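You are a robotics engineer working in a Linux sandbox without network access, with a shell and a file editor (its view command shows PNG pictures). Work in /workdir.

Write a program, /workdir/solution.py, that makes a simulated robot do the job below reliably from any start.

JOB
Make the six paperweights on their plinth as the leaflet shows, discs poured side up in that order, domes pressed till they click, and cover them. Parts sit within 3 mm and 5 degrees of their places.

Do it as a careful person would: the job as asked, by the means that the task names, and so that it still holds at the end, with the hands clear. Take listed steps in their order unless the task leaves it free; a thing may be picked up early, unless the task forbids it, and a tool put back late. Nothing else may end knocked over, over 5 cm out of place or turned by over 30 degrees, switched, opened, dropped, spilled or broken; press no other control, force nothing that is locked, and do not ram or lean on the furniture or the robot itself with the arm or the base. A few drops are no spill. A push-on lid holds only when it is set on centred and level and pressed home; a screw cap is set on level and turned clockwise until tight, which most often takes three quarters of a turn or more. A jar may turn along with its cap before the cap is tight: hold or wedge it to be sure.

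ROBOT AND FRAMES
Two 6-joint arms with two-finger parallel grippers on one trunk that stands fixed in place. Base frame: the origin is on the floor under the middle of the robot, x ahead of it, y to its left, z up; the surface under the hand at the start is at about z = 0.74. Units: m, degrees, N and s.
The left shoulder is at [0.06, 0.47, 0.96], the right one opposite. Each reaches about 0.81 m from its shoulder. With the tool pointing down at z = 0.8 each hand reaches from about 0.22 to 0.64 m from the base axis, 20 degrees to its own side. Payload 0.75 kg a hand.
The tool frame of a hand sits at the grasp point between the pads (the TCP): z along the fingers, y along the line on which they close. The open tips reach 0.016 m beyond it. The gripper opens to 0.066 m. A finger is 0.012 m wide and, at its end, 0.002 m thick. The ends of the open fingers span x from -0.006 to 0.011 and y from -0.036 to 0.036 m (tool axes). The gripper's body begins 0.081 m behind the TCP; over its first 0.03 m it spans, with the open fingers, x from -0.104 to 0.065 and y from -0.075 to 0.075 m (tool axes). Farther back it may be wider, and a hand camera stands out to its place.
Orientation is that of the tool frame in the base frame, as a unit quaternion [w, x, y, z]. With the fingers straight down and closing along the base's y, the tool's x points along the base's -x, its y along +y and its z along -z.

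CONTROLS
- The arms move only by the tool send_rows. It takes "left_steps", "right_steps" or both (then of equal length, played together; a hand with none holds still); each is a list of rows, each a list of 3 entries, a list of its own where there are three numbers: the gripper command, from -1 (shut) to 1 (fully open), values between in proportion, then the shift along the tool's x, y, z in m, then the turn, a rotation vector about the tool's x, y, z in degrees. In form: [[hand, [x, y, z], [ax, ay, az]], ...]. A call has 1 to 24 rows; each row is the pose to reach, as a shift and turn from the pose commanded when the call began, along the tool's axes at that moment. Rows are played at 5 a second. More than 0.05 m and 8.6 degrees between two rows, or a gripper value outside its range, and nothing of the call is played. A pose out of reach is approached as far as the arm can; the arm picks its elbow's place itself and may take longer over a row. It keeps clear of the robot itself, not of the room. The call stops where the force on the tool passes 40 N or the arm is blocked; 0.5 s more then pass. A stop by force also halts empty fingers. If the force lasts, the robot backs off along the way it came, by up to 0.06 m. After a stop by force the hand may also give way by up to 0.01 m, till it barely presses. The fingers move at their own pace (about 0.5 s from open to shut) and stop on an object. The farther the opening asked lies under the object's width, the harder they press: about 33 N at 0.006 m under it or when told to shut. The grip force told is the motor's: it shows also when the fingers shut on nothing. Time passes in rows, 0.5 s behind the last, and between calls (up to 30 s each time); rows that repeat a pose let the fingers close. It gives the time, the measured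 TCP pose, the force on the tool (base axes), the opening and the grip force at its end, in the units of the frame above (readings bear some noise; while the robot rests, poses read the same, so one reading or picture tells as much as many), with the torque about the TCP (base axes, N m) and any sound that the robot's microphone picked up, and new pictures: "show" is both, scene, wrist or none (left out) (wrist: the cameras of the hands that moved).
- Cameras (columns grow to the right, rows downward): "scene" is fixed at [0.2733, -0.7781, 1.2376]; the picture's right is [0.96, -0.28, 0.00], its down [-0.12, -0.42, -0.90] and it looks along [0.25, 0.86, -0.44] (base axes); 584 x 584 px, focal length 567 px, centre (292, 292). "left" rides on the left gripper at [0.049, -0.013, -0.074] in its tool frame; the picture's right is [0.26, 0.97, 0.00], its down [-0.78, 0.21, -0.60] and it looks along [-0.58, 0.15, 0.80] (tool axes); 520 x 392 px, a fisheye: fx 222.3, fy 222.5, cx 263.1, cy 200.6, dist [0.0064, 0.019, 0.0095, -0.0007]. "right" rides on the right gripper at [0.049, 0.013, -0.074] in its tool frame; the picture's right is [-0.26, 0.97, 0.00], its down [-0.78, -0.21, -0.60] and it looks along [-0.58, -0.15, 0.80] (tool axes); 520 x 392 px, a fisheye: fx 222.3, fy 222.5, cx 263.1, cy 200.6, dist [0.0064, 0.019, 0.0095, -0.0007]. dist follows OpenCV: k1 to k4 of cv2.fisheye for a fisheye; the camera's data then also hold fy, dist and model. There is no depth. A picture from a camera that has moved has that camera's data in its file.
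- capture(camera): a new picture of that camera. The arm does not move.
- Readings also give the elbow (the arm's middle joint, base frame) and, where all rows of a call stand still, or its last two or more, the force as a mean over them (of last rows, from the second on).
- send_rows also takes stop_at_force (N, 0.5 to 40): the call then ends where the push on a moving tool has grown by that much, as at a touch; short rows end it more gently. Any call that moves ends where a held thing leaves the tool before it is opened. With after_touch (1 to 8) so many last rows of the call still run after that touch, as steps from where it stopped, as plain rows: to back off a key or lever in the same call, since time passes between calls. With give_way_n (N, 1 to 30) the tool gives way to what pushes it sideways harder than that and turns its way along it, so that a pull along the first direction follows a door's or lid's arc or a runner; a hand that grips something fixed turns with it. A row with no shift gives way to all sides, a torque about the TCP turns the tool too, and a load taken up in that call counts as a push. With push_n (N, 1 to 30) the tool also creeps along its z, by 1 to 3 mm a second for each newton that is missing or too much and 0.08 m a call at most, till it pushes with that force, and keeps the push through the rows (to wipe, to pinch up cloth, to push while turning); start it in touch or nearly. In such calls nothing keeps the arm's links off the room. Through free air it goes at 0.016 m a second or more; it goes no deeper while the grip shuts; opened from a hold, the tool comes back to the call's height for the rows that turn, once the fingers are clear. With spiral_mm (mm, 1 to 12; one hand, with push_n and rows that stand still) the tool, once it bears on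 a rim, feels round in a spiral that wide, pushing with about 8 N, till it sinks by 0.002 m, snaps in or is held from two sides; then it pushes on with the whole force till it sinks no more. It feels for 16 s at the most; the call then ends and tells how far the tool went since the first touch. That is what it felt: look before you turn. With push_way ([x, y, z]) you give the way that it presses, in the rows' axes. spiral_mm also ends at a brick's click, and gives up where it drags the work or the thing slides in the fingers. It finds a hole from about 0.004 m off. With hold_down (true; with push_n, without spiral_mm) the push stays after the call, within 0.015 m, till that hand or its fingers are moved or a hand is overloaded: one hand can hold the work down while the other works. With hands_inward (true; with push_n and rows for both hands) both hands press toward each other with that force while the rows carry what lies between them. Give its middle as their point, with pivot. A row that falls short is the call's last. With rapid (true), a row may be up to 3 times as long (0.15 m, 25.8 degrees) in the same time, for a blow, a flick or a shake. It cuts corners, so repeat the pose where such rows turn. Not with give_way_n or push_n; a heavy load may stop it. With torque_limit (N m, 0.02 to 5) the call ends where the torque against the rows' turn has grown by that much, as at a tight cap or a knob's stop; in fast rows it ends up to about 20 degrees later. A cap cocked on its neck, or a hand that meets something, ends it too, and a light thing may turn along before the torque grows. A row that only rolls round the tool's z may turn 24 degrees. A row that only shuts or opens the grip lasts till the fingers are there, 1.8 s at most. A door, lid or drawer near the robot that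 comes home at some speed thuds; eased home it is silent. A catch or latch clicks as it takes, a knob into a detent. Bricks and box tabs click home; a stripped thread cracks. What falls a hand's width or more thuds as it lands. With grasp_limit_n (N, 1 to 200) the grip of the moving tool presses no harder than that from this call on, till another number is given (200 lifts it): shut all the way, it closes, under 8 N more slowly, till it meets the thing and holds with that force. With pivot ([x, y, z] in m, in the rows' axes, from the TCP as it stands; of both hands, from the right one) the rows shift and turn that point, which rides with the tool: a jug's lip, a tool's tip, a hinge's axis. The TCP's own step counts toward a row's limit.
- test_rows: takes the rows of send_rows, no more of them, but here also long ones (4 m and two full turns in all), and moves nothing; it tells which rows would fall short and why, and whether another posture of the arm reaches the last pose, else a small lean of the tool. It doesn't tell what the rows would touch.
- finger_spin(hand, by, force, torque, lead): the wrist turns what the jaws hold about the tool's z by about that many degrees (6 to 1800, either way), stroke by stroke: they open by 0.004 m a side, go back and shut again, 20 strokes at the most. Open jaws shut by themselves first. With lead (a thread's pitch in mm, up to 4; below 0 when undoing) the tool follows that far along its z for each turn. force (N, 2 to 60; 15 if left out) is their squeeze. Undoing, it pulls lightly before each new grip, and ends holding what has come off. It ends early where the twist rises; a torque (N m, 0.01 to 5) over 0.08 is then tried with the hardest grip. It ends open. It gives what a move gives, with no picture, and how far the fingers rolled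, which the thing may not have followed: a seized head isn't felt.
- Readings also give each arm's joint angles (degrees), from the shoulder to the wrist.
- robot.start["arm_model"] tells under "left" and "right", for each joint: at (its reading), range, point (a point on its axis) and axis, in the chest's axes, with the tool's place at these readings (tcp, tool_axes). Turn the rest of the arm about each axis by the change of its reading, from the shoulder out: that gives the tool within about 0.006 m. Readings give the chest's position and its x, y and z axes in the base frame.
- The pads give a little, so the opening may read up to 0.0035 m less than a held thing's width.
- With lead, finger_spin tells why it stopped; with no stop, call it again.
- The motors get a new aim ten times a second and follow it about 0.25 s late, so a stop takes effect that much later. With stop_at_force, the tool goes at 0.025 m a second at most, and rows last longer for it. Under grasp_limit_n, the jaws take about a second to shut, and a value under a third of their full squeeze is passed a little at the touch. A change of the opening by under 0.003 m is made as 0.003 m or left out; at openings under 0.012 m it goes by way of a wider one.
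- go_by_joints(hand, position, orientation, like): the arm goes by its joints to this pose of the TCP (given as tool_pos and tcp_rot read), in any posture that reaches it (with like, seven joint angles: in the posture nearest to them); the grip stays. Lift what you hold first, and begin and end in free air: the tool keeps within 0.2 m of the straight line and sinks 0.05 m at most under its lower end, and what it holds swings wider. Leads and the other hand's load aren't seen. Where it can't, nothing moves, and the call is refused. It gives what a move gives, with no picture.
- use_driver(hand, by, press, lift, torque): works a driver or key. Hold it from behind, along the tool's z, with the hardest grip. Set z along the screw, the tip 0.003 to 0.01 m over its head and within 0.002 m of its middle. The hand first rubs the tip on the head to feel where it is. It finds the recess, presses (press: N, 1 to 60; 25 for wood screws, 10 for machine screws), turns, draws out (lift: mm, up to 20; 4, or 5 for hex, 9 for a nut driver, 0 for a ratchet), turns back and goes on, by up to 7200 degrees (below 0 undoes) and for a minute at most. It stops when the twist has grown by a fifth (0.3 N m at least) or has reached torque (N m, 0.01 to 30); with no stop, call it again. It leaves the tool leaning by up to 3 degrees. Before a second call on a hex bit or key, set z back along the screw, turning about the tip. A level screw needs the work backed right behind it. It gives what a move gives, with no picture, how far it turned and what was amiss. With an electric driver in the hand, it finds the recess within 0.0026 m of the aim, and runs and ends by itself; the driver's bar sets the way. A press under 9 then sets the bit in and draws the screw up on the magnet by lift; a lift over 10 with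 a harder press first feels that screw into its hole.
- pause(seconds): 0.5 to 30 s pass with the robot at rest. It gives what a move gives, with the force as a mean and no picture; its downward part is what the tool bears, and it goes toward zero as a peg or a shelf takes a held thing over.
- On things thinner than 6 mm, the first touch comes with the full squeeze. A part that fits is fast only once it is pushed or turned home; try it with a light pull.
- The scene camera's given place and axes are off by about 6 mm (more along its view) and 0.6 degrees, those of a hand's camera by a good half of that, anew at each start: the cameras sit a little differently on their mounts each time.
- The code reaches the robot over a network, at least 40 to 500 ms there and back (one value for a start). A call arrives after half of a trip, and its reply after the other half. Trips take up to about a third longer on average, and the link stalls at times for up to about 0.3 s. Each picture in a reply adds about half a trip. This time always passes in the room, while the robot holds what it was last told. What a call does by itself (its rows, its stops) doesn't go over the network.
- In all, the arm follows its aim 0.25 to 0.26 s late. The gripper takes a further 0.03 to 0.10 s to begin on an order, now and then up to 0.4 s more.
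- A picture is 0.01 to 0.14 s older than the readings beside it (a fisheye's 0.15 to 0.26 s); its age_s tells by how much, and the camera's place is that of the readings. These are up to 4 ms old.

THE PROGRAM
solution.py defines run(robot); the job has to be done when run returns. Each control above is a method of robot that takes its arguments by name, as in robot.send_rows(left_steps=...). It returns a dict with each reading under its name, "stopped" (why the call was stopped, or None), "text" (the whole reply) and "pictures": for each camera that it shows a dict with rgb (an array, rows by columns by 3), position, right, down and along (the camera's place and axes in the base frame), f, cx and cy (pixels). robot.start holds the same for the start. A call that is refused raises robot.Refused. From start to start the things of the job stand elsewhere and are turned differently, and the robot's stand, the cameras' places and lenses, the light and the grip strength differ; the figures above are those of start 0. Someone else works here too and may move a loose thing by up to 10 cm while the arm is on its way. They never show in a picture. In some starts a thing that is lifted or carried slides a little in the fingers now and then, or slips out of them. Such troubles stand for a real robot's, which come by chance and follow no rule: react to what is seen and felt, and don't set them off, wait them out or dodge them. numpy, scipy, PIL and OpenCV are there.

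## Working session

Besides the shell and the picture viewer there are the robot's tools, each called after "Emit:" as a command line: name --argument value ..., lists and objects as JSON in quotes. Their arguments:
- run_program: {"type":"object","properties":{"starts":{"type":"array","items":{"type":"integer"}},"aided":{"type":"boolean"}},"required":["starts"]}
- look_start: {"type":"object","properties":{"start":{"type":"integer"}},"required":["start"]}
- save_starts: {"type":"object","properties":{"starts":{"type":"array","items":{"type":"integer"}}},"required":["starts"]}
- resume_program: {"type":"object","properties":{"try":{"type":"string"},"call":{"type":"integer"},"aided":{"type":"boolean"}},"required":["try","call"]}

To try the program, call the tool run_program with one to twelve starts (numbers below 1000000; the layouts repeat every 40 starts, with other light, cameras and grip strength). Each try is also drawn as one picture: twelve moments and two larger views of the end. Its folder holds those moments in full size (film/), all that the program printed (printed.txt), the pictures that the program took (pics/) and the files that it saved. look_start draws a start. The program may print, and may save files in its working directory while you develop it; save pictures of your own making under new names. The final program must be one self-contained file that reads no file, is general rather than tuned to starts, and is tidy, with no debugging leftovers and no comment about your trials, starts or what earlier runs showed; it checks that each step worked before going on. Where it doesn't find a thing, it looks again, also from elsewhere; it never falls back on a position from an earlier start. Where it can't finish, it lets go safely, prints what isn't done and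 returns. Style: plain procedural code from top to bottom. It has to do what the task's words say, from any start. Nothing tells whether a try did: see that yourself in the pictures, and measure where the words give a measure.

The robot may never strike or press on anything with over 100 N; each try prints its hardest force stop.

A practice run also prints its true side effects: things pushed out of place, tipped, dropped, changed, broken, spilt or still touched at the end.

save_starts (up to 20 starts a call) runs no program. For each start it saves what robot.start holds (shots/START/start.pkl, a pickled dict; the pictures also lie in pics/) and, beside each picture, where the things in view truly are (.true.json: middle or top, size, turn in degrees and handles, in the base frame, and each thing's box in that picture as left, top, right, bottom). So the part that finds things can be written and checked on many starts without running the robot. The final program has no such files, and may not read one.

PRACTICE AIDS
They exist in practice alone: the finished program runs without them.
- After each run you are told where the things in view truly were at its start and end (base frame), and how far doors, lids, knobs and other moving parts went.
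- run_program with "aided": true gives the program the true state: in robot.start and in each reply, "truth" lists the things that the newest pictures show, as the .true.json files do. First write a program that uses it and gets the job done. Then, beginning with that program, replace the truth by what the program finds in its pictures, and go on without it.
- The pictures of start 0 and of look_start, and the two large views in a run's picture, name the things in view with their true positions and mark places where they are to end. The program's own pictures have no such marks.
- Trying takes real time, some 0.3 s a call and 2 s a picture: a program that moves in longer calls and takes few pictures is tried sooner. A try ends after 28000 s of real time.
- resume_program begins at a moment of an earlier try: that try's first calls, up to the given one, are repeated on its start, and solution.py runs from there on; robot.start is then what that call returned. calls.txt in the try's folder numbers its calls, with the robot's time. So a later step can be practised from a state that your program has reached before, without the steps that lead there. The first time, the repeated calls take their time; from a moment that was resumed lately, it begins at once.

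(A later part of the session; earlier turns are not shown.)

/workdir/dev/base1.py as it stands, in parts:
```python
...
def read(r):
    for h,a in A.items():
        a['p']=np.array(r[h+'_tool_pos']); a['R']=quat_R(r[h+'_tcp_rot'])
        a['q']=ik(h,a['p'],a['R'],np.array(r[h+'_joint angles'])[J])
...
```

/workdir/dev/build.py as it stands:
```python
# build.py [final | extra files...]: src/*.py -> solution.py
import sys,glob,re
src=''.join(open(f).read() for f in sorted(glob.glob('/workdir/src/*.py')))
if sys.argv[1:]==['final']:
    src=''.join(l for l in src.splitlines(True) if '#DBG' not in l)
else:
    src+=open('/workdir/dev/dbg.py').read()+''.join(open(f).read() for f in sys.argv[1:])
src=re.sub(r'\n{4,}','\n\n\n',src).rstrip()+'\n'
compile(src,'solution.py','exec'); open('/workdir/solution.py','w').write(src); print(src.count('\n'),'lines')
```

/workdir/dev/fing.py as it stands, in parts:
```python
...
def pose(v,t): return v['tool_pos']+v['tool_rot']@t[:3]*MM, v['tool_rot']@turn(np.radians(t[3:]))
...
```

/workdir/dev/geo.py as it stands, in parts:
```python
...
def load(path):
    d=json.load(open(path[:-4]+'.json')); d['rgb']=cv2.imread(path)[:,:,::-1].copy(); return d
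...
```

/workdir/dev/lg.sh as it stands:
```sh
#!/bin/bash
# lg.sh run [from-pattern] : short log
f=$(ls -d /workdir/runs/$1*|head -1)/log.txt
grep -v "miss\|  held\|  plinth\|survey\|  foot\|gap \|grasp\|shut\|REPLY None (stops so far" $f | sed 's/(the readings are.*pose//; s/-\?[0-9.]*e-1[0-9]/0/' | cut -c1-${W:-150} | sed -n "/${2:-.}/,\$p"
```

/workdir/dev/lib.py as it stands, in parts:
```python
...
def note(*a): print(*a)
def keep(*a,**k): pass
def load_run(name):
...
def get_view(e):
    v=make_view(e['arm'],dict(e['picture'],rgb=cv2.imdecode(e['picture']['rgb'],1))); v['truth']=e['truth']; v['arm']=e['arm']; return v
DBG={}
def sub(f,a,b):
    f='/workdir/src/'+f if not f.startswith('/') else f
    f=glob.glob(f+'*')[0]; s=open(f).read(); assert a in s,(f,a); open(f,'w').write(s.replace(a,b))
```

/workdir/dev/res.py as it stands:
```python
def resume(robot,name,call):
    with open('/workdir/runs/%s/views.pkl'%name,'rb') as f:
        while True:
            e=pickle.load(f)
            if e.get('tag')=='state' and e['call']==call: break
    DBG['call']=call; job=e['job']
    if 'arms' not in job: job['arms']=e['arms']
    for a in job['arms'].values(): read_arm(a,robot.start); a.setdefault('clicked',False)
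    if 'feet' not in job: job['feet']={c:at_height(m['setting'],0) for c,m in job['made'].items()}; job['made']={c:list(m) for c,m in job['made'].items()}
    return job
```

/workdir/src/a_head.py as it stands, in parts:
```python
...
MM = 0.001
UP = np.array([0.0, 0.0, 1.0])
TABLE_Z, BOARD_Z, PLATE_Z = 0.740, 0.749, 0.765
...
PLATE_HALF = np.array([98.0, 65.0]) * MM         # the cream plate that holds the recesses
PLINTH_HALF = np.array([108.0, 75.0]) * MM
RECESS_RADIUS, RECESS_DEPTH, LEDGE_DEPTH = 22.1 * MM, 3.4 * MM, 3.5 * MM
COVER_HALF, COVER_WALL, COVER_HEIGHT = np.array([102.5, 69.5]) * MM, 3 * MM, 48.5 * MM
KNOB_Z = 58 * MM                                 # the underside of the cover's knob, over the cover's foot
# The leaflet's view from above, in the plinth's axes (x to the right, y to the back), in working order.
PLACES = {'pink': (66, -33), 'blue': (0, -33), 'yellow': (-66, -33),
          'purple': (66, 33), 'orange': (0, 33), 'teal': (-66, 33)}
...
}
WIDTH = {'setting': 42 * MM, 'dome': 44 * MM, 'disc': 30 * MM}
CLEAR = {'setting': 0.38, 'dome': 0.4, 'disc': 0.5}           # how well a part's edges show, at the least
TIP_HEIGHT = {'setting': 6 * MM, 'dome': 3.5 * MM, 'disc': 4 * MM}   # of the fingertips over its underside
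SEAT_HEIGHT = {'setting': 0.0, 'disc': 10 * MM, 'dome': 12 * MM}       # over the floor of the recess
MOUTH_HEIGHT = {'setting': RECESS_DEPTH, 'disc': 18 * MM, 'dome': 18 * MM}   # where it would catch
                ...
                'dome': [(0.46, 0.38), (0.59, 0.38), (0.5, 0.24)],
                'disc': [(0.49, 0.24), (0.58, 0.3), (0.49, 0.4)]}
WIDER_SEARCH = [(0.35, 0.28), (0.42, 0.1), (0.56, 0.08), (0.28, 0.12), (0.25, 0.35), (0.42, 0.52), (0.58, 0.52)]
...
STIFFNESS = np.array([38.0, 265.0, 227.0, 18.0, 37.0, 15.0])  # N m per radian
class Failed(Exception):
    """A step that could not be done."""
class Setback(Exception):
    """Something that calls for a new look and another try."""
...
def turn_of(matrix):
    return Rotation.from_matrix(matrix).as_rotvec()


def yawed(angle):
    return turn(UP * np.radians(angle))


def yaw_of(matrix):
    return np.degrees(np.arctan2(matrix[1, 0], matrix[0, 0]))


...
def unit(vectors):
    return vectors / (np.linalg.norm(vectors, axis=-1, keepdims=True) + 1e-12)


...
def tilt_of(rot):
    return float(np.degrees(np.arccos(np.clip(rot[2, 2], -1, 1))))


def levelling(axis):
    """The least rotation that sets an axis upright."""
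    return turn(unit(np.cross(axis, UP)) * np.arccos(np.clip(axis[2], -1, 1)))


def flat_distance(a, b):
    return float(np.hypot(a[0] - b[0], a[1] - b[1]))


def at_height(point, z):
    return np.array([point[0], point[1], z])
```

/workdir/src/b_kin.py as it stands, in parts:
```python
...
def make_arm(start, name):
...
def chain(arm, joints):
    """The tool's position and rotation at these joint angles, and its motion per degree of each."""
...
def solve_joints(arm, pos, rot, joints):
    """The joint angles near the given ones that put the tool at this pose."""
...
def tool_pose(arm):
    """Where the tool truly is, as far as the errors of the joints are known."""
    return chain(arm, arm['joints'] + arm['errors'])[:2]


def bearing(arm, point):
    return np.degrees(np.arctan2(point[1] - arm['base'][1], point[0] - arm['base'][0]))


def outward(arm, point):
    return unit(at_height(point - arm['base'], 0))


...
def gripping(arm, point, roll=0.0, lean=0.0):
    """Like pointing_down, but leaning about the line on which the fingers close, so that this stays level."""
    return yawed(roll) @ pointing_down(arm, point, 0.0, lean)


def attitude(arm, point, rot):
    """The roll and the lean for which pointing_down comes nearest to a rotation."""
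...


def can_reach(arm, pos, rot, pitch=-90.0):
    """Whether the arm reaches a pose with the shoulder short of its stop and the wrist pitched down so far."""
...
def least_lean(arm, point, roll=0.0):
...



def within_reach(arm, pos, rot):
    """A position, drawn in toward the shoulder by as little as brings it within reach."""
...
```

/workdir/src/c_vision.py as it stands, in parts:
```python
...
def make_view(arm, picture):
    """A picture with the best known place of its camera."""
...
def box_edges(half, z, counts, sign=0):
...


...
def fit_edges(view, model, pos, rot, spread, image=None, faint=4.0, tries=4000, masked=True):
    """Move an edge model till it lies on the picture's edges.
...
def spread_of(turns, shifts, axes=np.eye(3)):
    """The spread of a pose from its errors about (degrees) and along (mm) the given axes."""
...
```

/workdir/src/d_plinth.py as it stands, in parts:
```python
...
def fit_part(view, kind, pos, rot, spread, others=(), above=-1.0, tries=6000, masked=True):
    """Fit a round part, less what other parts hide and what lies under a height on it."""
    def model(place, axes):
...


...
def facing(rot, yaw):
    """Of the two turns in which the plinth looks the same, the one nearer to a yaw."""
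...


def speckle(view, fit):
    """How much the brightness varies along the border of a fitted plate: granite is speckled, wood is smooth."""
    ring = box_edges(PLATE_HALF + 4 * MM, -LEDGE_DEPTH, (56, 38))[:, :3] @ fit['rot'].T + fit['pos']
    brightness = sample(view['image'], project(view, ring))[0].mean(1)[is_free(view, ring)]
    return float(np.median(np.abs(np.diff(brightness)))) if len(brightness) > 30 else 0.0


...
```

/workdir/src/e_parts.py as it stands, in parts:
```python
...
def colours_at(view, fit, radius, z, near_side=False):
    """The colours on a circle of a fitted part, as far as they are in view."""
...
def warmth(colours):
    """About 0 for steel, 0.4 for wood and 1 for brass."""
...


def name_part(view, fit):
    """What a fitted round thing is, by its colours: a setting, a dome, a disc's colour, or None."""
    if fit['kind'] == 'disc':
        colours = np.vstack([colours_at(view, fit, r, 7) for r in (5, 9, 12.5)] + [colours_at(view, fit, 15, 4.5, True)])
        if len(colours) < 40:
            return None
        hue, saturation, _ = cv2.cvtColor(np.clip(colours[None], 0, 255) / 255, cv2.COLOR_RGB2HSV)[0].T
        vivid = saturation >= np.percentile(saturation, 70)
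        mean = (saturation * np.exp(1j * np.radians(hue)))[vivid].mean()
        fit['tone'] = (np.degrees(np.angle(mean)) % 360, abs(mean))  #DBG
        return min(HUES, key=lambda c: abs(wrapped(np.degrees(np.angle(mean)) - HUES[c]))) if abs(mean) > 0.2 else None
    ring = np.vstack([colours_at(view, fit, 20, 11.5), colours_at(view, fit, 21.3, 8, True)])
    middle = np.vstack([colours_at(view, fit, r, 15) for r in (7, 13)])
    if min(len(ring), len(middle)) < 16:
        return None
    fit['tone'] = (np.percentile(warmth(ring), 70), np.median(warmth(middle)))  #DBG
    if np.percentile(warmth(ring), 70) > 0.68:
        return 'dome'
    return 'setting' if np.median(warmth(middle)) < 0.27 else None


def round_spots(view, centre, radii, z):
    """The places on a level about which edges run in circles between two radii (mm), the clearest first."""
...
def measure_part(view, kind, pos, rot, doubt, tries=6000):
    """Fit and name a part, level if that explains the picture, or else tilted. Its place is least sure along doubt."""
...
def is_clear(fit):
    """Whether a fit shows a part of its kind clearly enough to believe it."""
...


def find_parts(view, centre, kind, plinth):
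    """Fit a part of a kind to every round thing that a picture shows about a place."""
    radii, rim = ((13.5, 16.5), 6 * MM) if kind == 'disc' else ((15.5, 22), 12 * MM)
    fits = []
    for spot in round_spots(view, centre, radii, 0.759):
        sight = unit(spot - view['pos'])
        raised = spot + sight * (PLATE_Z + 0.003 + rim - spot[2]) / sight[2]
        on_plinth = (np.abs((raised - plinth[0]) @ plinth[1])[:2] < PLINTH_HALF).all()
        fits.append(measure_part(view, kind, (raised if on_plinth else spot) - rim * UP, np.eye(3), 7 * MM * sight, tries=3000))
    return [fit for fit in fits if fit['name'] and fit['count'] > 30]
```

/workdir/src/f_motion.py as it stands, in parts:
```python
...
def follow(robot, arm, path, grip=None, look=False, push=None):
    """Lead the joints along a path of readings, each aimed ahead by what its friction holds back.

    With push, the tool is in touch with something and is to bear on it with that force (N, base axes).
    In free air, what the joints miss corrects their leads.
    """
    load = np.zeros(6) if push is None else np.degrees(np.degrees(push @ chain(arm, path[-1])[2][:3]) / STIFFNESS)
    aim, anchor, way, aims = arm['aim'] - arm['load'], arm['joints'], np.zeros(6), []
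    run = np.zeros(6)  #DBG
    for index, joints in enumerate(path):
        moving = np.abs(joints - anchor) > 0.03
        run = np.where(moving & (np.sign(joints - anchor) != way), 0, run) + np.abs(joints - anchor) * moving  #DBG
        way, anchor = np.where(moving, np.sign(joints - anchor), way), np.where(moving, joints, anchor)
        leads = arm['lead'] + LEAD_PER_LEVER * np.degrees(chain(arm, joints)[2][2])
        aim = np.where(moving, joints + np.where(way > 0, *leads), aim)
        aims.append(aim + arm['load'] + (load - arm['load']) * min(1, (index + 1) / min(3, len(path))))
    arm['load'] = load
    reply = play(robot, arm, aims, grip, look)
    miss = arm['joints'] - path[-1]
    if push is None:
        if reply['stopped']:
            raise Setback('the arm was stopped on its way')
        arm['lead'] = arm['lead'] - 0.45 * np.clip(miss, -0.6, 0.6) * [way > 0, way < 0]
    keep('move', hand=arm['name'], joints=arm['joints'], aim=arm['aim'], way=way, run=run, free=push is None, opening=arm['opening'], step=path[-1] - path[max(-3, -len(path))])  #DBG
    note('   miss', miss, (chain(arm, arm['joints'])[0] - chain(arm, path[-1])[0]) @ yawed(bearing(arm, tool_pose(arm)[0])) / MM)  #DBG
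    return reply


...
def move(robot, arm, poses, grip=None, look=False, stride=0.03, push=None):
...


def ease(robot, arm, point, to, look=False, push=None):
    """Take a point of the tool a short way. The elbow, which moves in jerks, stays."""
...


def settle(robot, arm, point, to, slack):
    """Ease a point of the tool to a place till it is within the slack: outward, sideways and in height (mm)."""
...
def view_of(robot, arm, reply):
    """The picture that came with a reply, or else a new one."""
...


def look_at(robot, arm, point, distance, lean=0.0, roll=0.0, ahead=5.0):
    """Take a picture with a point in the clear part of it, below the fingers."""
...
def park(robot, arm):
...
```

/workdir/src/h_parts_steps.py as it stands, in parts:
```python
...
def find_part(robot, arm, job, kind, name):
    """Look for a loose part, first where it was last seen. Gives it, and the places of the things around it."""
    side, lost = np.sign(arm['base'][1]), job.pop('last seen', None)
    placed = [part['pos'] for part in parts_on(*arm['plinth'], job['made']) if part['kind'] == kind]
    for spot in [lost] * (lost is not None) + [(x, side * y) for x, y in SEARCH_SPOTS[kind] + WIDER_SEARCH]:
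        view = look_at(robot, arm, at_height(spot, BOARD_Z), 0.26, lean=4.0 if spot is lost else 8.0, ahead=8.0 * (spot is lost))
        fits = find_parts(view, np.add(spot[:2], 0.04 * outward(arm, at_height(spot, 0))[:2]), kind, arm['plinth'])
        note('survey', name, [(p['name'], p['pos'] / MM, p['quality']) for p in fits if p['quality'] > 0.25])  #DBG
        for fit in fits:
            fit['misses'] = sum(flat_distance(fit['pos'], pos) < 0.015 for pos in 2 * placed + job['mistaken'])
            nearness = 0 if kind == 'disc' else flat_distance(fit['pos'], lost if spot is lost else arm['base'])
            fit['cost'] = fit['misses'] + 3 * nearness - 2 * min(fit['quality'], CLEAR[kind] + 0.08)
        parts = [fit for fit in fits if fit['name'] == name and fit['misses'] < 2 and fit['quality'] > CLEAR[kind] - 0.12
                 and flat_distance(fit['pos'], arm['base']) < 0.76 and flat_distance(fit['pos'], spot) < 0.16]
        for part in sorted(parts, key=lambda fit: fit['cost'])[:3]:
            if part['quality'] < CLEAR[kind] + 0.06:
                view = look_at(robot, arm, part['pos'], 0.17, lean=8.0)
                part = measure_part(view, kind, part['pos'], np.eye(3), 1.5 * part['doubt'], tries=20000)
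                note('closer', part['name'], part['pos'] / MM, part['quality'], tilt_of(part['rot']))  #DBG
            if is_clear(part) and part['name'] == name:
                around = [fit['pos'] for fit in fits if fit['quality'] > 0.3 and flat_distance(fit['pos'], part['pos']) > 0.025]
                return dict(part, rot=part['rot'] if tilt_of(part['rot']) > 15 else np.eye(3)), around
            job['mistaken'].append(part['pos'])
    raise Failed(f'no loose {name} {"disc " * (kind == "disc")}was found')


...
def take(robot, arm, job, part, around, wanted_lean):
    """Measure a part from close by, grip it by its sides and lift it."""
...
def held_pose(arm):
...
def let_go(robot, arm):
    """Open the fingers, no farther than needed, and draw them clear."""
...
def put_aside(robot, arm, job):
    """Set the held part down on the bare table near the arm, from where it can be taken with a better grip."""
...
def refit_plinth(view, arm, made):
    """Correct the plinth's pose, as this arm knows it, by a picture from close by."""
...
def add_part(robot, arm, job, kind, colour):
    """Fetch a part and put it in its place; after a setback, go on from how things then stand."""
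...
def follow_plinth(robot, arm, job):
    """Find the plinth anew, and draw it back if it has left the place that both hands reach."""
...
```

View /workdir/v/a.png

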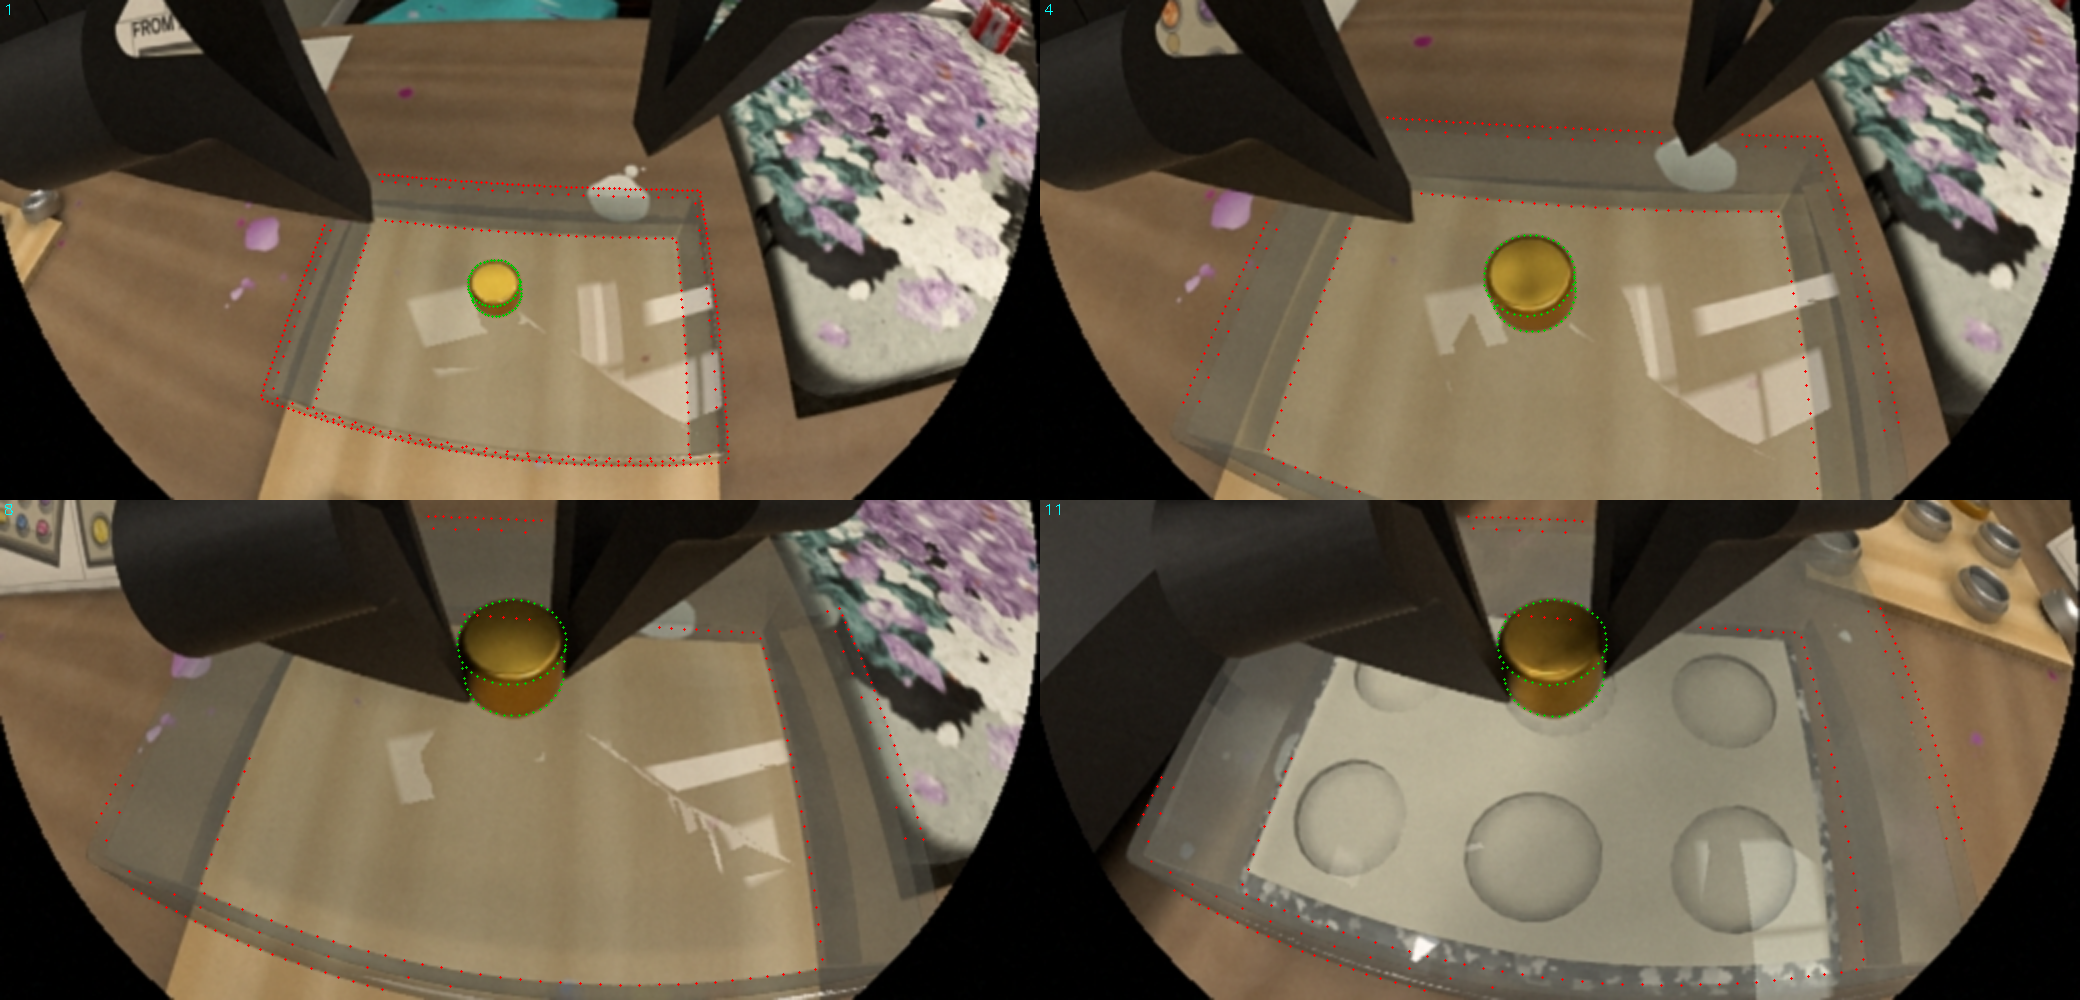

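```bash
cd /workdir; grep -A1 -B1 "lifted\|over" runs/018_start7/log.txt | cut -c1-200
cat > /tmp/t.py <<'E'
exec(open('/workdir/dev/lib.py').read())
V,K=load_run('018'); arm=V[9]['arm']; arm['errors']*=0
print(pickle.load(open('/workdir/shots/0/start.pkl','rb'))['arm_model']['right']['range'])
for r in (.6,.64,.68,.70,.72):
    p=arm['base']*[1,1,0]+[r,0,0.825]; L=least_lean(arm,p); print(r,L,least_lean(arm,p+0.03*UP))
q=np.array([.31,0,.84])
for L in (20,28,34,40):
  out=[]
  for roll in (0,30,60,90,120,150):
    rot=gripping(arm,q,roll,L); j=V[9]['arm']['joints'].copy(); j[5]=-roll; j=solve_joints(arm,q,rot,j); out.append((roll,can_reach(arm,q,rot,17),j[3:].round().tolist()))
  print(L,out)
E
python3 /tmp/t.py
```

```text
c53 v7    miss [-0.10 0.64 0.05 0.09 -0.02 -0.08] [-1.42 -0.72 -6.94]
c53 v8 lifted [-1.08 -1.15 23.0] (2.1 0.5 -10.8)
c53 v8 turn 109.2
c55 v8    miss [0.08 -0.14 0.19 -0.71 -0.27 0.31] [0.06 -1.65 -0.03]
c55 v9 over [2.32 -1.01 60.0] (-10.8 -16.8 -4.3) [58.3 39.9 61.3 7.20 76.8 -72.9]
c56 v9    miss [-0.13 0.01 0.11 0.08 0.08 -0.51] [-0.85 0.87 -0.93]
c57 v10    miss [-0.08 -0.18 0.43 -0.52 -0.68 0.14] [0.38 -2.56 -0.62]
c57 v11 over [3.22 -0.82 7.42] (-1.5 -3.2 2.5)
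[[-175.0, 175.0], [-104.0, 70.0], [0.0, 0.0], [2.0, 178.0], [-175.0, 175.0], [-105.0, 126.0], [-175.0, 175.0]]
0.6 6 8
0.64 18 19
0.68 30 31
0.7 37 37
0.72 44 44
20 [(0, np.True_, [0.0, 39.0, -0.0]), (30, np.True_, [16.0, 44.0, -44.0]), (60, np.True_, [22.0, 58.0, -78.0]), (90, np.True_, [21.0, 74.0, -104.0]), (120, np.True_, [16.0, 90.0, -128.0]), (150, False, [9.0, 104.0, -153.0])]
28 [(0, np.True_, [0.0, 26.0, -0.0]), (30, np.True_, [28.0, 36.0, -56.0]), (60, np.True_, [32.0, 55.0, -87.0]), (90, np.True_, [28.0, 76.0, -109.0]), (120, False, [22.0, 99.0, -128.0]), (150, False, [14.0, 124.0, -149.0])]
34 [(0, np.False_, [0.0, 16.0, -0.0]), (30, np.True_, [41.0, 31.0, -70.0]), (60, np.True_, [41.0, 54.0, -95.0]), (90, np.True_, [34.0, 79.0, -112.0]), (120, False, [27.0, 106.0, -127.0]), (150, False, [16.0, 129.0, -149.0])]
40 [(0, np.False_, [0.0, 6.0, -0.0]), (30, np.False_, [59.0, 28.0, -87.0]), (60, np.True_, [49.0, 55.0, -102.0]), (90, np.True_, [39.0, 82.0, -114.0]), (120, False, [34.0, 119.0, -121.0]), (150, False, [18.0, 133.0, -149.0])]
```

```bash
cd /workdir; cat > /tmp/e.py <<'E'
exec(open('/workdir/dev/lib.py').read())
sub('a_',"""WIDTH = {'setting': 42 * MM, 'dome': 44 * MM, 'disc': 30 * MM}
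CLEAR = {'setting': 0.38, 'dome': 0.4, 'disc': 0.5}           # how well a part's edges show, at the least
TIP_HEIGHT = {'setting': 6 * MM, 'dome': 3.5 * MM, 'disc': 4 * MM}   # of the fingertips over its underside
""","""WIDTH = {'setting': 42 * MM, 'dome': 44 * MM, 'disc': 30 * MM, 'knob': 22 * MM}
CLEAR = {'setting': 0.38, 'dome': 0.4, 'disc': 0.5, 'knob': 0.4}       # how well a part's edges show, at the least
# For the search from above: between which radii (mm) a part's rims lie, how high on it, and on what level.
RIMS = {'setting': (15.5, 22, 12 * MM, 0.759), 'dome': (15.5, 22, 12 * MM, 0.759),
        'disc': (13.5, 16.5, 6 * MM, 0.759), 'knob': (9.5, 12.5, 12 * MM, 0.819)}
TIP_HEIGHT = {'setting': 6 * MM, 'dome': 3.5 * MM, 'disc': 4 * MM, 'knob': -MM}   # of the fingertips over its underside
""")
sub('a_',"""'disc': [(0.49, 0.24), (0.58, 0.3), (0.49, 0.4)]}""","""'disc': [(0.49, 0.24), (0.58, 0.3), (0.49, 0.4)],
                'knob': [(0.6, 0.25), (0.6, 0.36), (0.48, 0.25)]}""")
sub('a_',"""KNOB_Z = 58 * MM ""","""COVER_WEIGHT = 2.2                               # N
KNOB_Z = 58 * MM """)
sub('e_','''    radii, rim = ((13.5, 16.5), 6 * MM) if kind == 'disc' else ((15.5, 22), 12 * MM)
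    fits = []
    for spot in round_spots(view, centre, radii, 0.759):
        sight = unit(spot - view['pos'])
        raised = spot + sight * (PLATE_Z + 0.003 + rim - spot[2]) / sight[2]
''','''    *radii, rim, level = RIMS[kind]
    fits = []
    for spot in round_spots(view, centre, radii, level):
        sight = unit(spot - view['pos'])
        raised = spot + sight * (0.012 if kind == 'knob' else 0.009 + rim) / sight[2]
''')
sub('e_','''    """What a fitted round thing is, by its colours: a setting, a dome, a disc's colour, or None."""
''','''    """What a fitted round thing is, by its colours: a setting, a dome, a disc's colour, the cover's knob, or None."""
    if fit['kind'] == 'knob':
        colours = np.vstack([colours_at(view, fit, r, 12) for r in (5, 9)] + [colours_at(view, fit, 11, 6, True)])
        fit['tone'] = np.percentile(warmth(colours), [30, 70]) if len(colours) else 0  #DBG
        return 'knob' if len(colours) > 40 and np.percentile(warmth(colours), 70) > 0.7 else None
''')
sub('f_','''    load = np.zeros(6) if push is None else np.degrees(np.degrees(push @ chain(arm, path[-1])[2][:3]) / STIFFNESS)
''','''    force = (0 * UP if push is None else push) + COVER_WEIGHT * UP * bool(arm['held'] and arm['held']['kind'] == 'knob')
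    load = np.degrees(np.degrees(force @ chain(arm, path[-1])[2][:3]) / STIFFNESS)
''')
sub('h_',"view = look_at(robot, arm, at_height(spot, BOARD_Z), 0.26,","view = look_at(robot, arm, at_height(spot, RIMS[kind][3] - 0.01), 0.26,")
open('src/i_cover.py','w').write('''

# ---------------------------------------------------------------- step 5: the cover

def fit_walls(view, pos, rot, spread, tries=12000):
    """Fit the cover's upper edges, from the middle of its knob's underside. They show as faint steps in tint and shade."""
    edges = np.vstack([box_edges(COVER_HALF, COVER_HEIGHT - KNOB_Z, (70, 48)),
                       box_edges(COVER_HALF - COVER_WALL, COVER_HEIGHT - COVER_WALL - KNOB_Z, (24, 16))])
    image = np.dstack([70 * warmth(view['image']), 40 * np.log(view['image'].mean(2) + 8)]).astype(np.float32)
    return fit_edges(view, lambda *_: edges, pos, rot, spread, image, faint=0.6, tries=tries)


def measure_cover(robot, arm, pos, yaws):
    """Look down on the standing cover, and fit its knob and then its walls, trying each of the yaws."""
    view = look_at(robot, arm, pos, 0.15, lean=3.0, ahead=8.0)
    knob = measure_part(view, 'knob', pos, np.eye(3), 3 * MM * unit(pos - view['pos']))
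    fits = [fit_walls(view, knob['pos'], yawed(yaw), spread_of([1.5, 1.5, 4], [0.5, 0.5, 0.5]), 6000) for yaw in yaws]
    walls = max(fits, key=lambda fit: fit['quality'] * (fit['count'] > 50))
    note('cover', knob['name'], knob['quality'], knob['pos'] / MM, knob.get('tone'), yaw_of(walls['rot']), tilt_of(walls['rot']), walls['count'], [f['quality'] for f in fits])  #DBG
    keep('fit', fits=[walls, knob])  #DBG
    if not is_clear(knob) or walls['quality'] < 0.4:
        raise Setback('the cover is not where it was seen')
    return dict(knob, pos=(knob['pos'] + walls['pos']) / 2, rot=walls['rot']), view


def sight_cover(robot, arm, reply):
    """Measure how the cover hangs in the fingers. Gives the picture."""
    view = view_of(robot, arm, reply)
    pos, rot = view['tool_pos'], view['tool_rot']
    knob = fit_part(view, 'knob', *held_pose(arm), spread_of([0, 0, 0], [1.5, 0.6, 1.5], rot), masked=False)
    walls = fit_walls(view, knob['pos'], knob['rot'], spread_of([0.7, 1.5, 1.0], [0.3, 0.3, 0.3], rot))
    if walls['quality'] < 0.45:
        walls = fit_walls(view, knob['pos'], knob['rot'], spread_of([3, 7, 5], [0.3, 0.3, 0.3], rot), tries=40000)
    note('   hangs', knob['quality'], walls['quality'], walls['count'], rot.T @ (knob['pos'] - pos) / MM, np.degrees(turn_of(knob['rot'].T @ walls['rot'])))  #DBG
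    DBG['cover'] = [walls, knob]  #DBG
    keep('fit', fits=DBG['cover'])  #DBG
    arm['held'].update(pos=rot.T @ (knob['pos'] - pos), rot=rot.T @ (walls if walls['quality'] > 0.4 else knob)['rot'])
    return view


def holding_pose(arm, pos, rot):
    """The tool's pose that puts what it holds at a pose."""
    axes = rot @ arm['held']['rot'].T
    return pos - axes @ arm['held']['pos'], axes


def cover_seat(arm, yaw):
    """The pose that the cover has on the plinth's ledge, in the turn nearer to a yaw."""
    pos, rot = arm['plinth']
    return pos + (KNOB_Z - LEDGE_DEPTH) * rot[:, 2], facing(rot, yaw)


def cover_misfit(arm, pos, rot):
    """By how much the cover's walls overlap the plate, and how high its highest corner is over the ledge."""
    seat, axes = cover_seat(arm, yaw_of(rot))
    corners = np.array([np.r_[(COVER_HALF - COVER_WALL) * (x, y), -KNOB_Z] for x in (-1, 1) for y in (-1, 1)])
    feet = (corners @ rot.T + pos - seat) @ axes
    note('   misfit', axes.T @ (pos - seat) / MM, np.degrees(turn_of(axes.T @ rot)), (PLATE_HALF - np.abs(feet[:, :2])).max() / MM, (feet[:, 2] + KNOB_Z) / MM)  #DBG
    return (PLATE_HALF - np.abs(feet[:, :2])).max(), feet[:, 2].max() + KNOB_Z


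def draw_cover_nearer(robot, arm, job):
    """Set the cover down a little nearer, where the hand can take it with less lean."""
    pos, rot = held_pose(arm)
    job['last seen'] = pos - 0.042 * unit(np.array([1.0, 0, 0]) + 0.5 * outward(arm, pos))
    move(robot, arm, [holding_pose(arm, place + 0.008 * UP, rot) for place in (pos, job['last seen'])], stride=0.012)
    ease(robot, arm, arm['held']['pos'], job['last seen'] - 2 * MM * UP, push=-COVER_WEIGHT * UP)
    let_go(robot, arm)


def carry_cover(robot, arm):
    """Lift the cover, draw it in, and take it over the plinth, keeping it level."""
    pos, rot = held_pose(arm)
    seat, axes = cover_seat(arm, yaw_of(rot) + bearing(arm, arm['plinth'][0]) - bearing(arm, pos))
    if flat_distance(pos, seat) < 8 * MM and abs(yaw_of(rot.T @ axes)) < 4:
        return
    high, rot = seat[2] + 0.05, levelling(rot[:, 2]) @ rot
    inside = at_height(pos, high) - max(0.0, flat_distance(pos, arm['base']) - 0.6) * outward(arm, pos)
    lifted, tool = holding_pose(arm, at_height(pos, high), rot)
    move(robot, arm, [(within_reach(arm, lifted, tool), tool), holding_pose(arm, inside, rot)], stride=0.015)
    sight_cover(robot, arm, move(robot, arm, [holding_pose(arm, at_height(seat, high), axes)], look=True, stride=0.02))


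def lower_cover(robot, arm, job):
    """Line the cover up just over the plate and lower it; slide it to and fro if a wall comes to rest on the plate."""
    def sight(reply):
        refit_plinth(sight_cover(robot, arm, reply), arm, job['made'])
        keep('fit', fits=DBG['cover'] + [DBG['plinth']])  #DBG
        return cover_seat(arm, yaw_of(held_pose(arm)[1]))

    seat, axes = sight(dict(pictures={}))
    for attempt in range(4):
        for height in (0.02, 0.011, 0.011, 0.011)[attempt > 0:]:
            seat, axes = sight(move(robot, arm, [holding_pose(arm, seat + height * UP, axes)], look=True, stride=0.008))
            twist = np.degrees(turn_of(axes.T @ held_pose(arm)[1]))
            note('twist', twist, (held_pose(arm)[0] - seat) @ yawed(bearing(arm, seat)) / MM)  #DBG
            if height < 0.02 and abs(twist[2]) < 0.35 and np.hypot(*twist[:2]) < 1.0:
                break
        foot = arm['held']['pos'] - KNOB_Z * arm['held']['rot'][:, 2]
        ledge = seat - KNOB_Z * axes[:, 2]
        settle(robot, arm, foot, ledge + 8 * MM * UP, (0.9, 0.6, 2.0))
        for slide in (0, 2, -2):
            to = ledge - 2 * MM * UP + slide * MM * outward(arm, seat)
            seat, axes = sight(ease(robot, arm, foot, to, look=True, push=-1.0 * UP))
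            overlap, height = cover_misfit(arm, *held_pose(arm))
            if overlap < 0.6 * MM and height < 2 * MM:
                return


def add_cover(robot, arm, job):
    """Set the cover on the plinth's ledge, and take it up again as long as it does not sit there."""
    job['mistaken'], trouble, cover, drawn = [], None, None, False
    for _ in range(8):
        note('===== cover')  #DBG
        try:
            if isinstance(trouble, PlinthMoved):
                follow_plinth(robot, arm, job)
            trouble = None
            if not arm['held']:
                if cover is None:
                    knob = find_part(robot, arm, job, 'knob', 'knob')[0]
                    job['mistaken'].append(knob['pos'])
                    cover = measure_cover(robot, arm, knob['pos'], range(0, 180, 10))[0]
                    job['mistaken'].pop()
                knob, rot, cover = dict(cover, rot=np.eye(3)), cover['rot'], None
                take(robot, arm, job, knob, [], 0)
                arm['held']['rot'] = tool_pose(arm)[1].T @ rot
                if attitude(arm, *tool_pose(arm))[1] > 25 and not drawn:
                    draw_cover_nearer(robot, arm, job)
                    drawn = True
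                    continue
                sight_cover(robot, arm, dict(pictures={}))
            carry_cover(robot, arm)
            lower_cover(robot, arm, job)
            job['last seen'], rot = held_pose(arm)
            let_go(robot, arm)
            cover, view = measure_cover(robot, arm, job['last seen'], [yaw_of(rot)])
            refit_plinth(view, arm, job['made'])
            keep('fit', fits=[DBG['plinth']])  #DBG
            overlap, height = cover_misfit(arm, cover['pos'], cover['rot'])
            if overlap < 0.8 * MM and height < 2.2 * MM:
                return
        except Setback as setback:
            note('SETBACK', setback)  #DBG
            trouble = setback
            if isinstance(setback, Slipped):
                job['last seen'] = tool_pose(arm)[0]
    raise Failed('the cover does not sit on the plinth')
''')
E
python3 /tmp/e.py; cat > dev/exp17.py <<'E'
def run(robot):
    job=resume(robot,RUN,CALL); arm=job['arms']['right']
    try:
        add_cover(robot,arm,job)
    except (Failed,Setback) as e: print('FAILED',e)
    park(robot,arm)
E
echo "RUN,CALL='017_start7',38" > /tmp/c.py; python3 dev/build.py dev/res.py /tmp/c.py dev/exp17.py
cat > /tmp/t.py <<'E'
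exec(open('/workdir/dev/lib.py').read())
V,K=load_run('018'); v=get_view(V[0])
for f in find_parts(v,(.62,-.25),'knob',V[0]['arm']['plinth']): print(f['name'],f['quality'],f['pos'],f.get('tone'))
v=get_view(V[2]); t=time.time()
print([round(fit_walls(v,np.array([.6241,-.2676,.8068]),yawed(y),spread_of([1.5,1.5,4],[.5,.5,.5]),6000)['quality'],2) for y in range(0,180,10)],time.time()-t)
E
python3 /tmp/t.py
```

```text
1384 lines
knob 0.7301786092743972 [ 0.62 -0.27  0.81] [0.93 1.1 ]
[0.27, 0.24, 0.23, 0.22, 0.22, 0.24, 0.23, 0.26, 0.64, 0.63, 0.63, 0.24, 0.24, 0.24, 0.25, 0.24, 0.23, 0.3] 0.6594157218933105
```

Emit:
resume_program --try "017_start7" --call 38

```text
start 7: the program ran to its end; ended at 141 s after 21 calls; force stops 0; side effects: none; picture: runs/019_start7/film.png
truly, at the start (base frame, m): slate plinth middle [0.526, 0.005, 0.752], turned 10.0 degrees; metal setting middle [0.432, 0.278, 0.758], turned 128.0 degrees; teal poured disc middle [0.434, -0.318, 0.759], turned -93.0 degrees; metal setting middle [0.429, 0.192, 0.758], turned 74.0 degrees; orange poured disc middle [0.492, -0.32, 0.759], turned -93.0 degrees; metal setting middle [0.525, 0.274, 0.758], turned -90.0 degrees; purple poured disc middle [0.44, -0.194, 0.759], turned -93.0 degrees; metal setting middle [0.549, 0.195, 0.758], turned 122.0 degrees; yellow poured disc middle [0.495, -0.259, 0.759], turned -93.0 degrees; metal setting middle [0.597, 0.274, 0.758], turned -90.0 degrees; blue poured disc middle [0.498, -0.197, 0.759], turned -93.0 degrees; metal setting middle [0.642, 0.211, 0.756], turned -32.0 degrees; pink poured disc middle [0.437, -0.256, 0.759], turned -93.0 degrees; clear cover middle [0.62, -0.264, 0.784], turned -93.0 degrees; glass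 dome middle [0.434, 0.41, 0.76], turned 81.0 degrees; glass dome middle [0.453, 0.346, 0.76], turned -90.0 degrees
truly, at the end (base frame, m): slate plinth middle [0.319, 0.005, 0.752], turned 15.0 degrees; metal setting middle [0.432, 0.278, 0.758], turned 128.0 degrees; teal poured disc middle [0.434, -0.318, 0.759], turned -93.0 degrees; metal setting middle [0.429, 0.192, 0.758], turned 74.0 degrees; orange poured disc middle [0.492, -0.32, 0.759], turned -93.0 degrees; metal setting middle [0.525, 0.274, 0.758], turned -90.0 degrees; purple poured disc middle [0.44, -0.194, 0.759], turned -93.0 degrees; metal setting middle [0.549, 0.195, 0.758], turned 122.0 degrees; metal setting middle [0.597, 0.274, 0.758], turned -90.0 degrees; pink poured disc middle [0.437, -0.256, 0.759], turned -93.0 degrees; clear cover middle [0.32, 0.005, 0.791], turned 16.0 degrees; glass dome middle [0.434, 0.41, 0.76], turned 81.0 degrees; glass dome middle [0.453, 0.346, 0.76], turned -90.0 degrees; glass dome middle [0.525, 0.418, 0.76], turned -90.0 degrees; glass dome middle [0.533, 0.353, 0.76], turned -87.0 degrees; glass dome middle [0.597, 0.418, 0.76], turned -90.0 degrees
```

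```bash
cd /workdir; W=230 dev/lg.sh 019; cat runs/019_start7/printed.txt
```

```text
c38 v-1 ===== cover
c40 v1 cover knob 0.678 [624.3 -267.6 806.3] [1.06 1.18] 88.3 0.262 212 (0.298 0.209 0.19 0.203 0.215 0.215 0.229 0.231 0.622 0.627 0.628 0.231 0.216 0.214 0.209 0.233 0.209 0.283)
c41 v2 hover knob 0.693 70 [0.19 0.13 0.21] [624.6 -267.5 806.3] tilt 0.348 (0 8.0)
c45 v3    hangs 0.467 0.616 111 [2.83 -0.28 14.2] [-0.25 -0.24 0.01]
c48 v4    hangs 0.48 0.621 109 [2.68 -0.23 14.2] [-0.04 -0.13 -0.21]
c48 v5    hangs 0.481 0.625 110 [2.71 -0.20 14.3] [0.13 -0.09 -0.00]
c49 v6    hangs 0.485 0.639 110 [2.72 -0.21 14.2] [0.04 0.08 -0.18]
c49 v6 twist [-0.03 0.68 -0.13] [1.64 -1.32 21.0]
c50 v7    hangs 0.471 0.624 110 [2.65 -0.20 14.4] [-0.05 -0.06 0.13]
c50 v7 twist [-0.34 0.34 0.27] [1.08 -0.54 11.8]
c53 v8    hangs 0.479 0.581 112 [2.78 -0.22 14.2] [-0.43 -0.17 -0.26]
c53 v8    misfit [-0.96 0.63 -2.11] [-0.53 -0.46 -0.22] -0.75 [-2.30 -3.51 -0.70 -1.92]
c56 v9 cover knob 0.803 [325.5 2.37 812.8] [0.85 1.19] -163.5 0.274 215 (0.684)
c56 v9    misfit [-0.58 0.28 -7.26] [-0.45 -0.13 0.35] -0.635 [-6.95 -7.99 -6.52 -7.56]
```

```bash
cd /workdir; cat > /tmp/e.py <<'E'
exec(open('/workdir/dev/lib.py').read())
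sub('a_',"22.1 * MM, 3.4 * MM, 3.5 * MM","22.1 * MM, 3.4 * MM, 10 * MM")
sub('d_',"box_edges(PLATE_HALF + 4 * MM, -LEDGE_DEPTH, (56, 38))","box_edges(PLATE_HALF + 4 * MM, -3.5 * MM, (56, 38))")
s=open('src/i_cover.py').read()
a=s.index('def lower_cover'); b=s.index('def add_cover')
s=s[:a]+'''def sight_cover_seat(robot, arm, job, reply):
    """Measure the held cover and the plinth under it in one picture. Gives the cover's seat."""
    refit_plinth(sight_cover(robot, arm, reply), arm, job['made'])
    keep('fit', fits=DBG['cover'] + [DBG['plinth']])  #DBG
    return cover_seat(arm, yaw_of(held_pose(arm)[1]))


def lower_cover(robot, arm, job):
    """Line the cover up just over the plate and lower it; slide it to and fro if a wall comes to rest on the plate."""
    seat, axes = cover_seat(arm, yaw_of(held_pose(arm)[1]))
    for _ in range(4):
        for _ in range(4):
            reply = move(robot, arm, [holding_pose(arm, seat + (LEDGE_DEPTH + 8 * MM) * UP, axes)], look=True, stride=0.008)
            seat, axes = sight_cover_seat(robot, arm, job, reply)
            twist = np.degrees(turn_of(axes.T @ held_pose(arm)[1]))
            note('twist', twist, (held_pose(arm)[0] - seat) @ yawed(bearing(arm, seat)) / MM)  #DBG
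            if abs(twist[2]) < 0.35 and np.hypot(*twist[:2]) < 1.0 and flat_distance(held_pose(arm)[0], seat) < 4 * MM:
                break
        foot = arm['held']['pos'] - KNOB_Z * arm['held']['rot'][:, 2]
        settle(robot, arm, foot, seat - KNOB_Z * axes[:, 2] + (LEDGE_DEPTH + 4.5 * MM) * UP, (0.9, 0.6, 2.0))
        for slide in (0, 2, -2):
            to = seat - KNOB_Z * axes[:, 2] + (LEDGE_DEPTH - 5 * MM) * UP + slide * MM * outward(arm, seat)
            seat, axes = sight_cover_seat(robot, arm, job, ease(robot, arm, foot, to, look=True, push=0 * UP))
            if is_over_plate(arm, *held_pose(arm), LEDGE_DEPTH - 1.5 * MM):
                ease(robot, arm, foot, seat - KNOB_Z * axes[:, 2] - 2 * MM * UP, push=-COVER_WEIGHT * UP)
                note('down', (held_pose(arm)[0] - seat) / MM)  #DBG
                return


'''+s[b:]
a=s.index('def cover_misfit'); b=s.index('def draw_cover')
s=s[:a]+'''def is_over_plate(arm, pos, rot, height):
    """Whether the cover's walls go round the plate, with no corner more than a height over the ledge."""
    seat, axes = cover_seat(arm, yaw_of(rot))
    corners = np.array([np.r_[(COVER_HALF - COVER_WALL) * (x, y), -KNOB_Z] for x in (-1, 1) for y in (-1, 1)])
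    feet = (corners @ rot.T + pos - seat) @ axes
    note('   misfit', axes.T @ (pos - seat) / MM, np.degrees(turn_of(axes.T @ rot)), (PLATE_HALF - np.abs(feet[:, :2])).max() / MM, (feet[:, 2] + KNOB_Z) / MM)  #DBG
    return (PLATE_HALF - np.abs(feet[:, :2])).max() < 1.5 * MM and feet[:, 2].max() + KNOB_Z < height


'''+s[b:]
s=s.replace('''            overlap, height = cover_misfit(arm, cover['pos'], cover['rot'])
            if overlap < 0.8 * MM and height < 2.2 * MM:
''','''            if is_over_plate(arm, cover['pos'], cover['rot'], 3.5 * MM):
''')
s=s.replace("high, rot = seat[2] + 0.05,","high, rot = seat[2] + 0.056,")
s=s.replace('''def carry_cover(robot, arm):''','''def carry_cover(robot, arm, job):''').replace("carry_cover(robot, arm)\n","carry_cover(robot, arm, job)\n")
s=s.replace('''    sight_cover(robot, arm, move(robot, arm, [holding_pose(arm, at_height(seat, high), axes)], look=True, stride=0.02))''',
'''    sight_cover_seat(robot, arm, job, move(robot, arm, [holding_pose(arm, at_height(seat, high), axes)], look=True, stride=0.02))''')
open('src/i_cover.py','w').write(s)
open('src/j_run.py','w').write('''

# ---------------------------------------------------------------- the job

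def persist(step, *arguments):
    """Do a step, and do it anew after a setback."""
    for _ in range(3):
        try:
            return step(*arguments)
        except Setback as setback:
            note('SETBACK', setback)  #DBG
            trouble = setback
    raise Failed(str(trouble))


def withdraw(robot, arm, job):
    """Set down what the hand still holds, and take the hand clear of the work."""
    if arm['held'] and arm['held']['kind'] == 'knob':
        set_cover_aside(robot, arm, job)
    elif arm['held']:
        put_aside(robot, arm, job)
    park(robot, arm)


def run(robot):
    arms = {name: make_arm(robot.start, name) for name in ('left', 'right')}
    for name, arm in arms.items():
        arm['first_view'] = make_view(arm, robot.start['pictures'][name])
    job = dict(arms=arms, stand=0, made={}, feet={})
    parts = [(kind, colour) for kind in ('setting', 'disc', 'dome') for colour in PLACES]
    try:
        persist(bring_plinth, robot, job)
        for kind, colour in parts:
            arm = arms['right' if kind == 'disc' else 'left']
            add_part(robot, arm, job, kind, colour)
            if all(kind in job['made'].get(other, []) for other in PLACES):
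                persist(park, robot, arm)
        keep('state', job=job, kind='cover', colour='', call=DBG['call'])  #DBG
        add_cover(robot, arms['right'], job)
    except (Failed, robot.Refused) as reason:
        missing = [f'{colour} {kind}' for kind, colour in parts if kind not in job['made'].get(colour, [])]
        print(f'Stopped: {reason}. Not done: {", ".join(missing + ["cover"])}.')
    for arm in arms.values():
        try:
            persist(withdraw, robot, arm, job)
        except (Failed, robot.Refused) as reason:
            print(f'The {arm["name"]} hand is not clear: {reason}.')
''')
sub('i_','''def carry_cover''','''def set_cover_aside(robot, arm, job):
    """Take the cover back to where it stood, and let go of it there."""
    pos, rot = held_pose(arm)
    home, axes = job['cover stood']
    high = PLATE_Z + KNOB_Z + 0.046
    axes = facing(axes, yaw_of(rot) + bearing(arm, home) - bearing(arm, pos))
    move(robot, arm, [holding_pose(arm, at_height(pos, high), rot), holding_pose(arm, at_height(home, high), axes),
                      holding_pose(arm, home + 0.008 * UP, axes)], stride=0.02)
    ease(robot, arm, arm['held']['pos'], home - 2 * MM * UP, push=-COVER_WEIGHT * UP)
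    job['last seen'] = home
    let_go(robot, arm)


def carry_cover''')
sub('i_','''                arm['held']['rot'] = tool_pose(arm)[1].T @ rot
''','''                arm['held']['rot'] = tool_pose(arm)[1].T @ rot
                if flat_distance(held_pose(arm)[0], arm['plinth'][0]) > 0.2:
                    job['cover stood'] = held_pose(arm)
''')
E
python3 /tmp/e.py; python3 dev/build.py
```

```text
1431 lines
```

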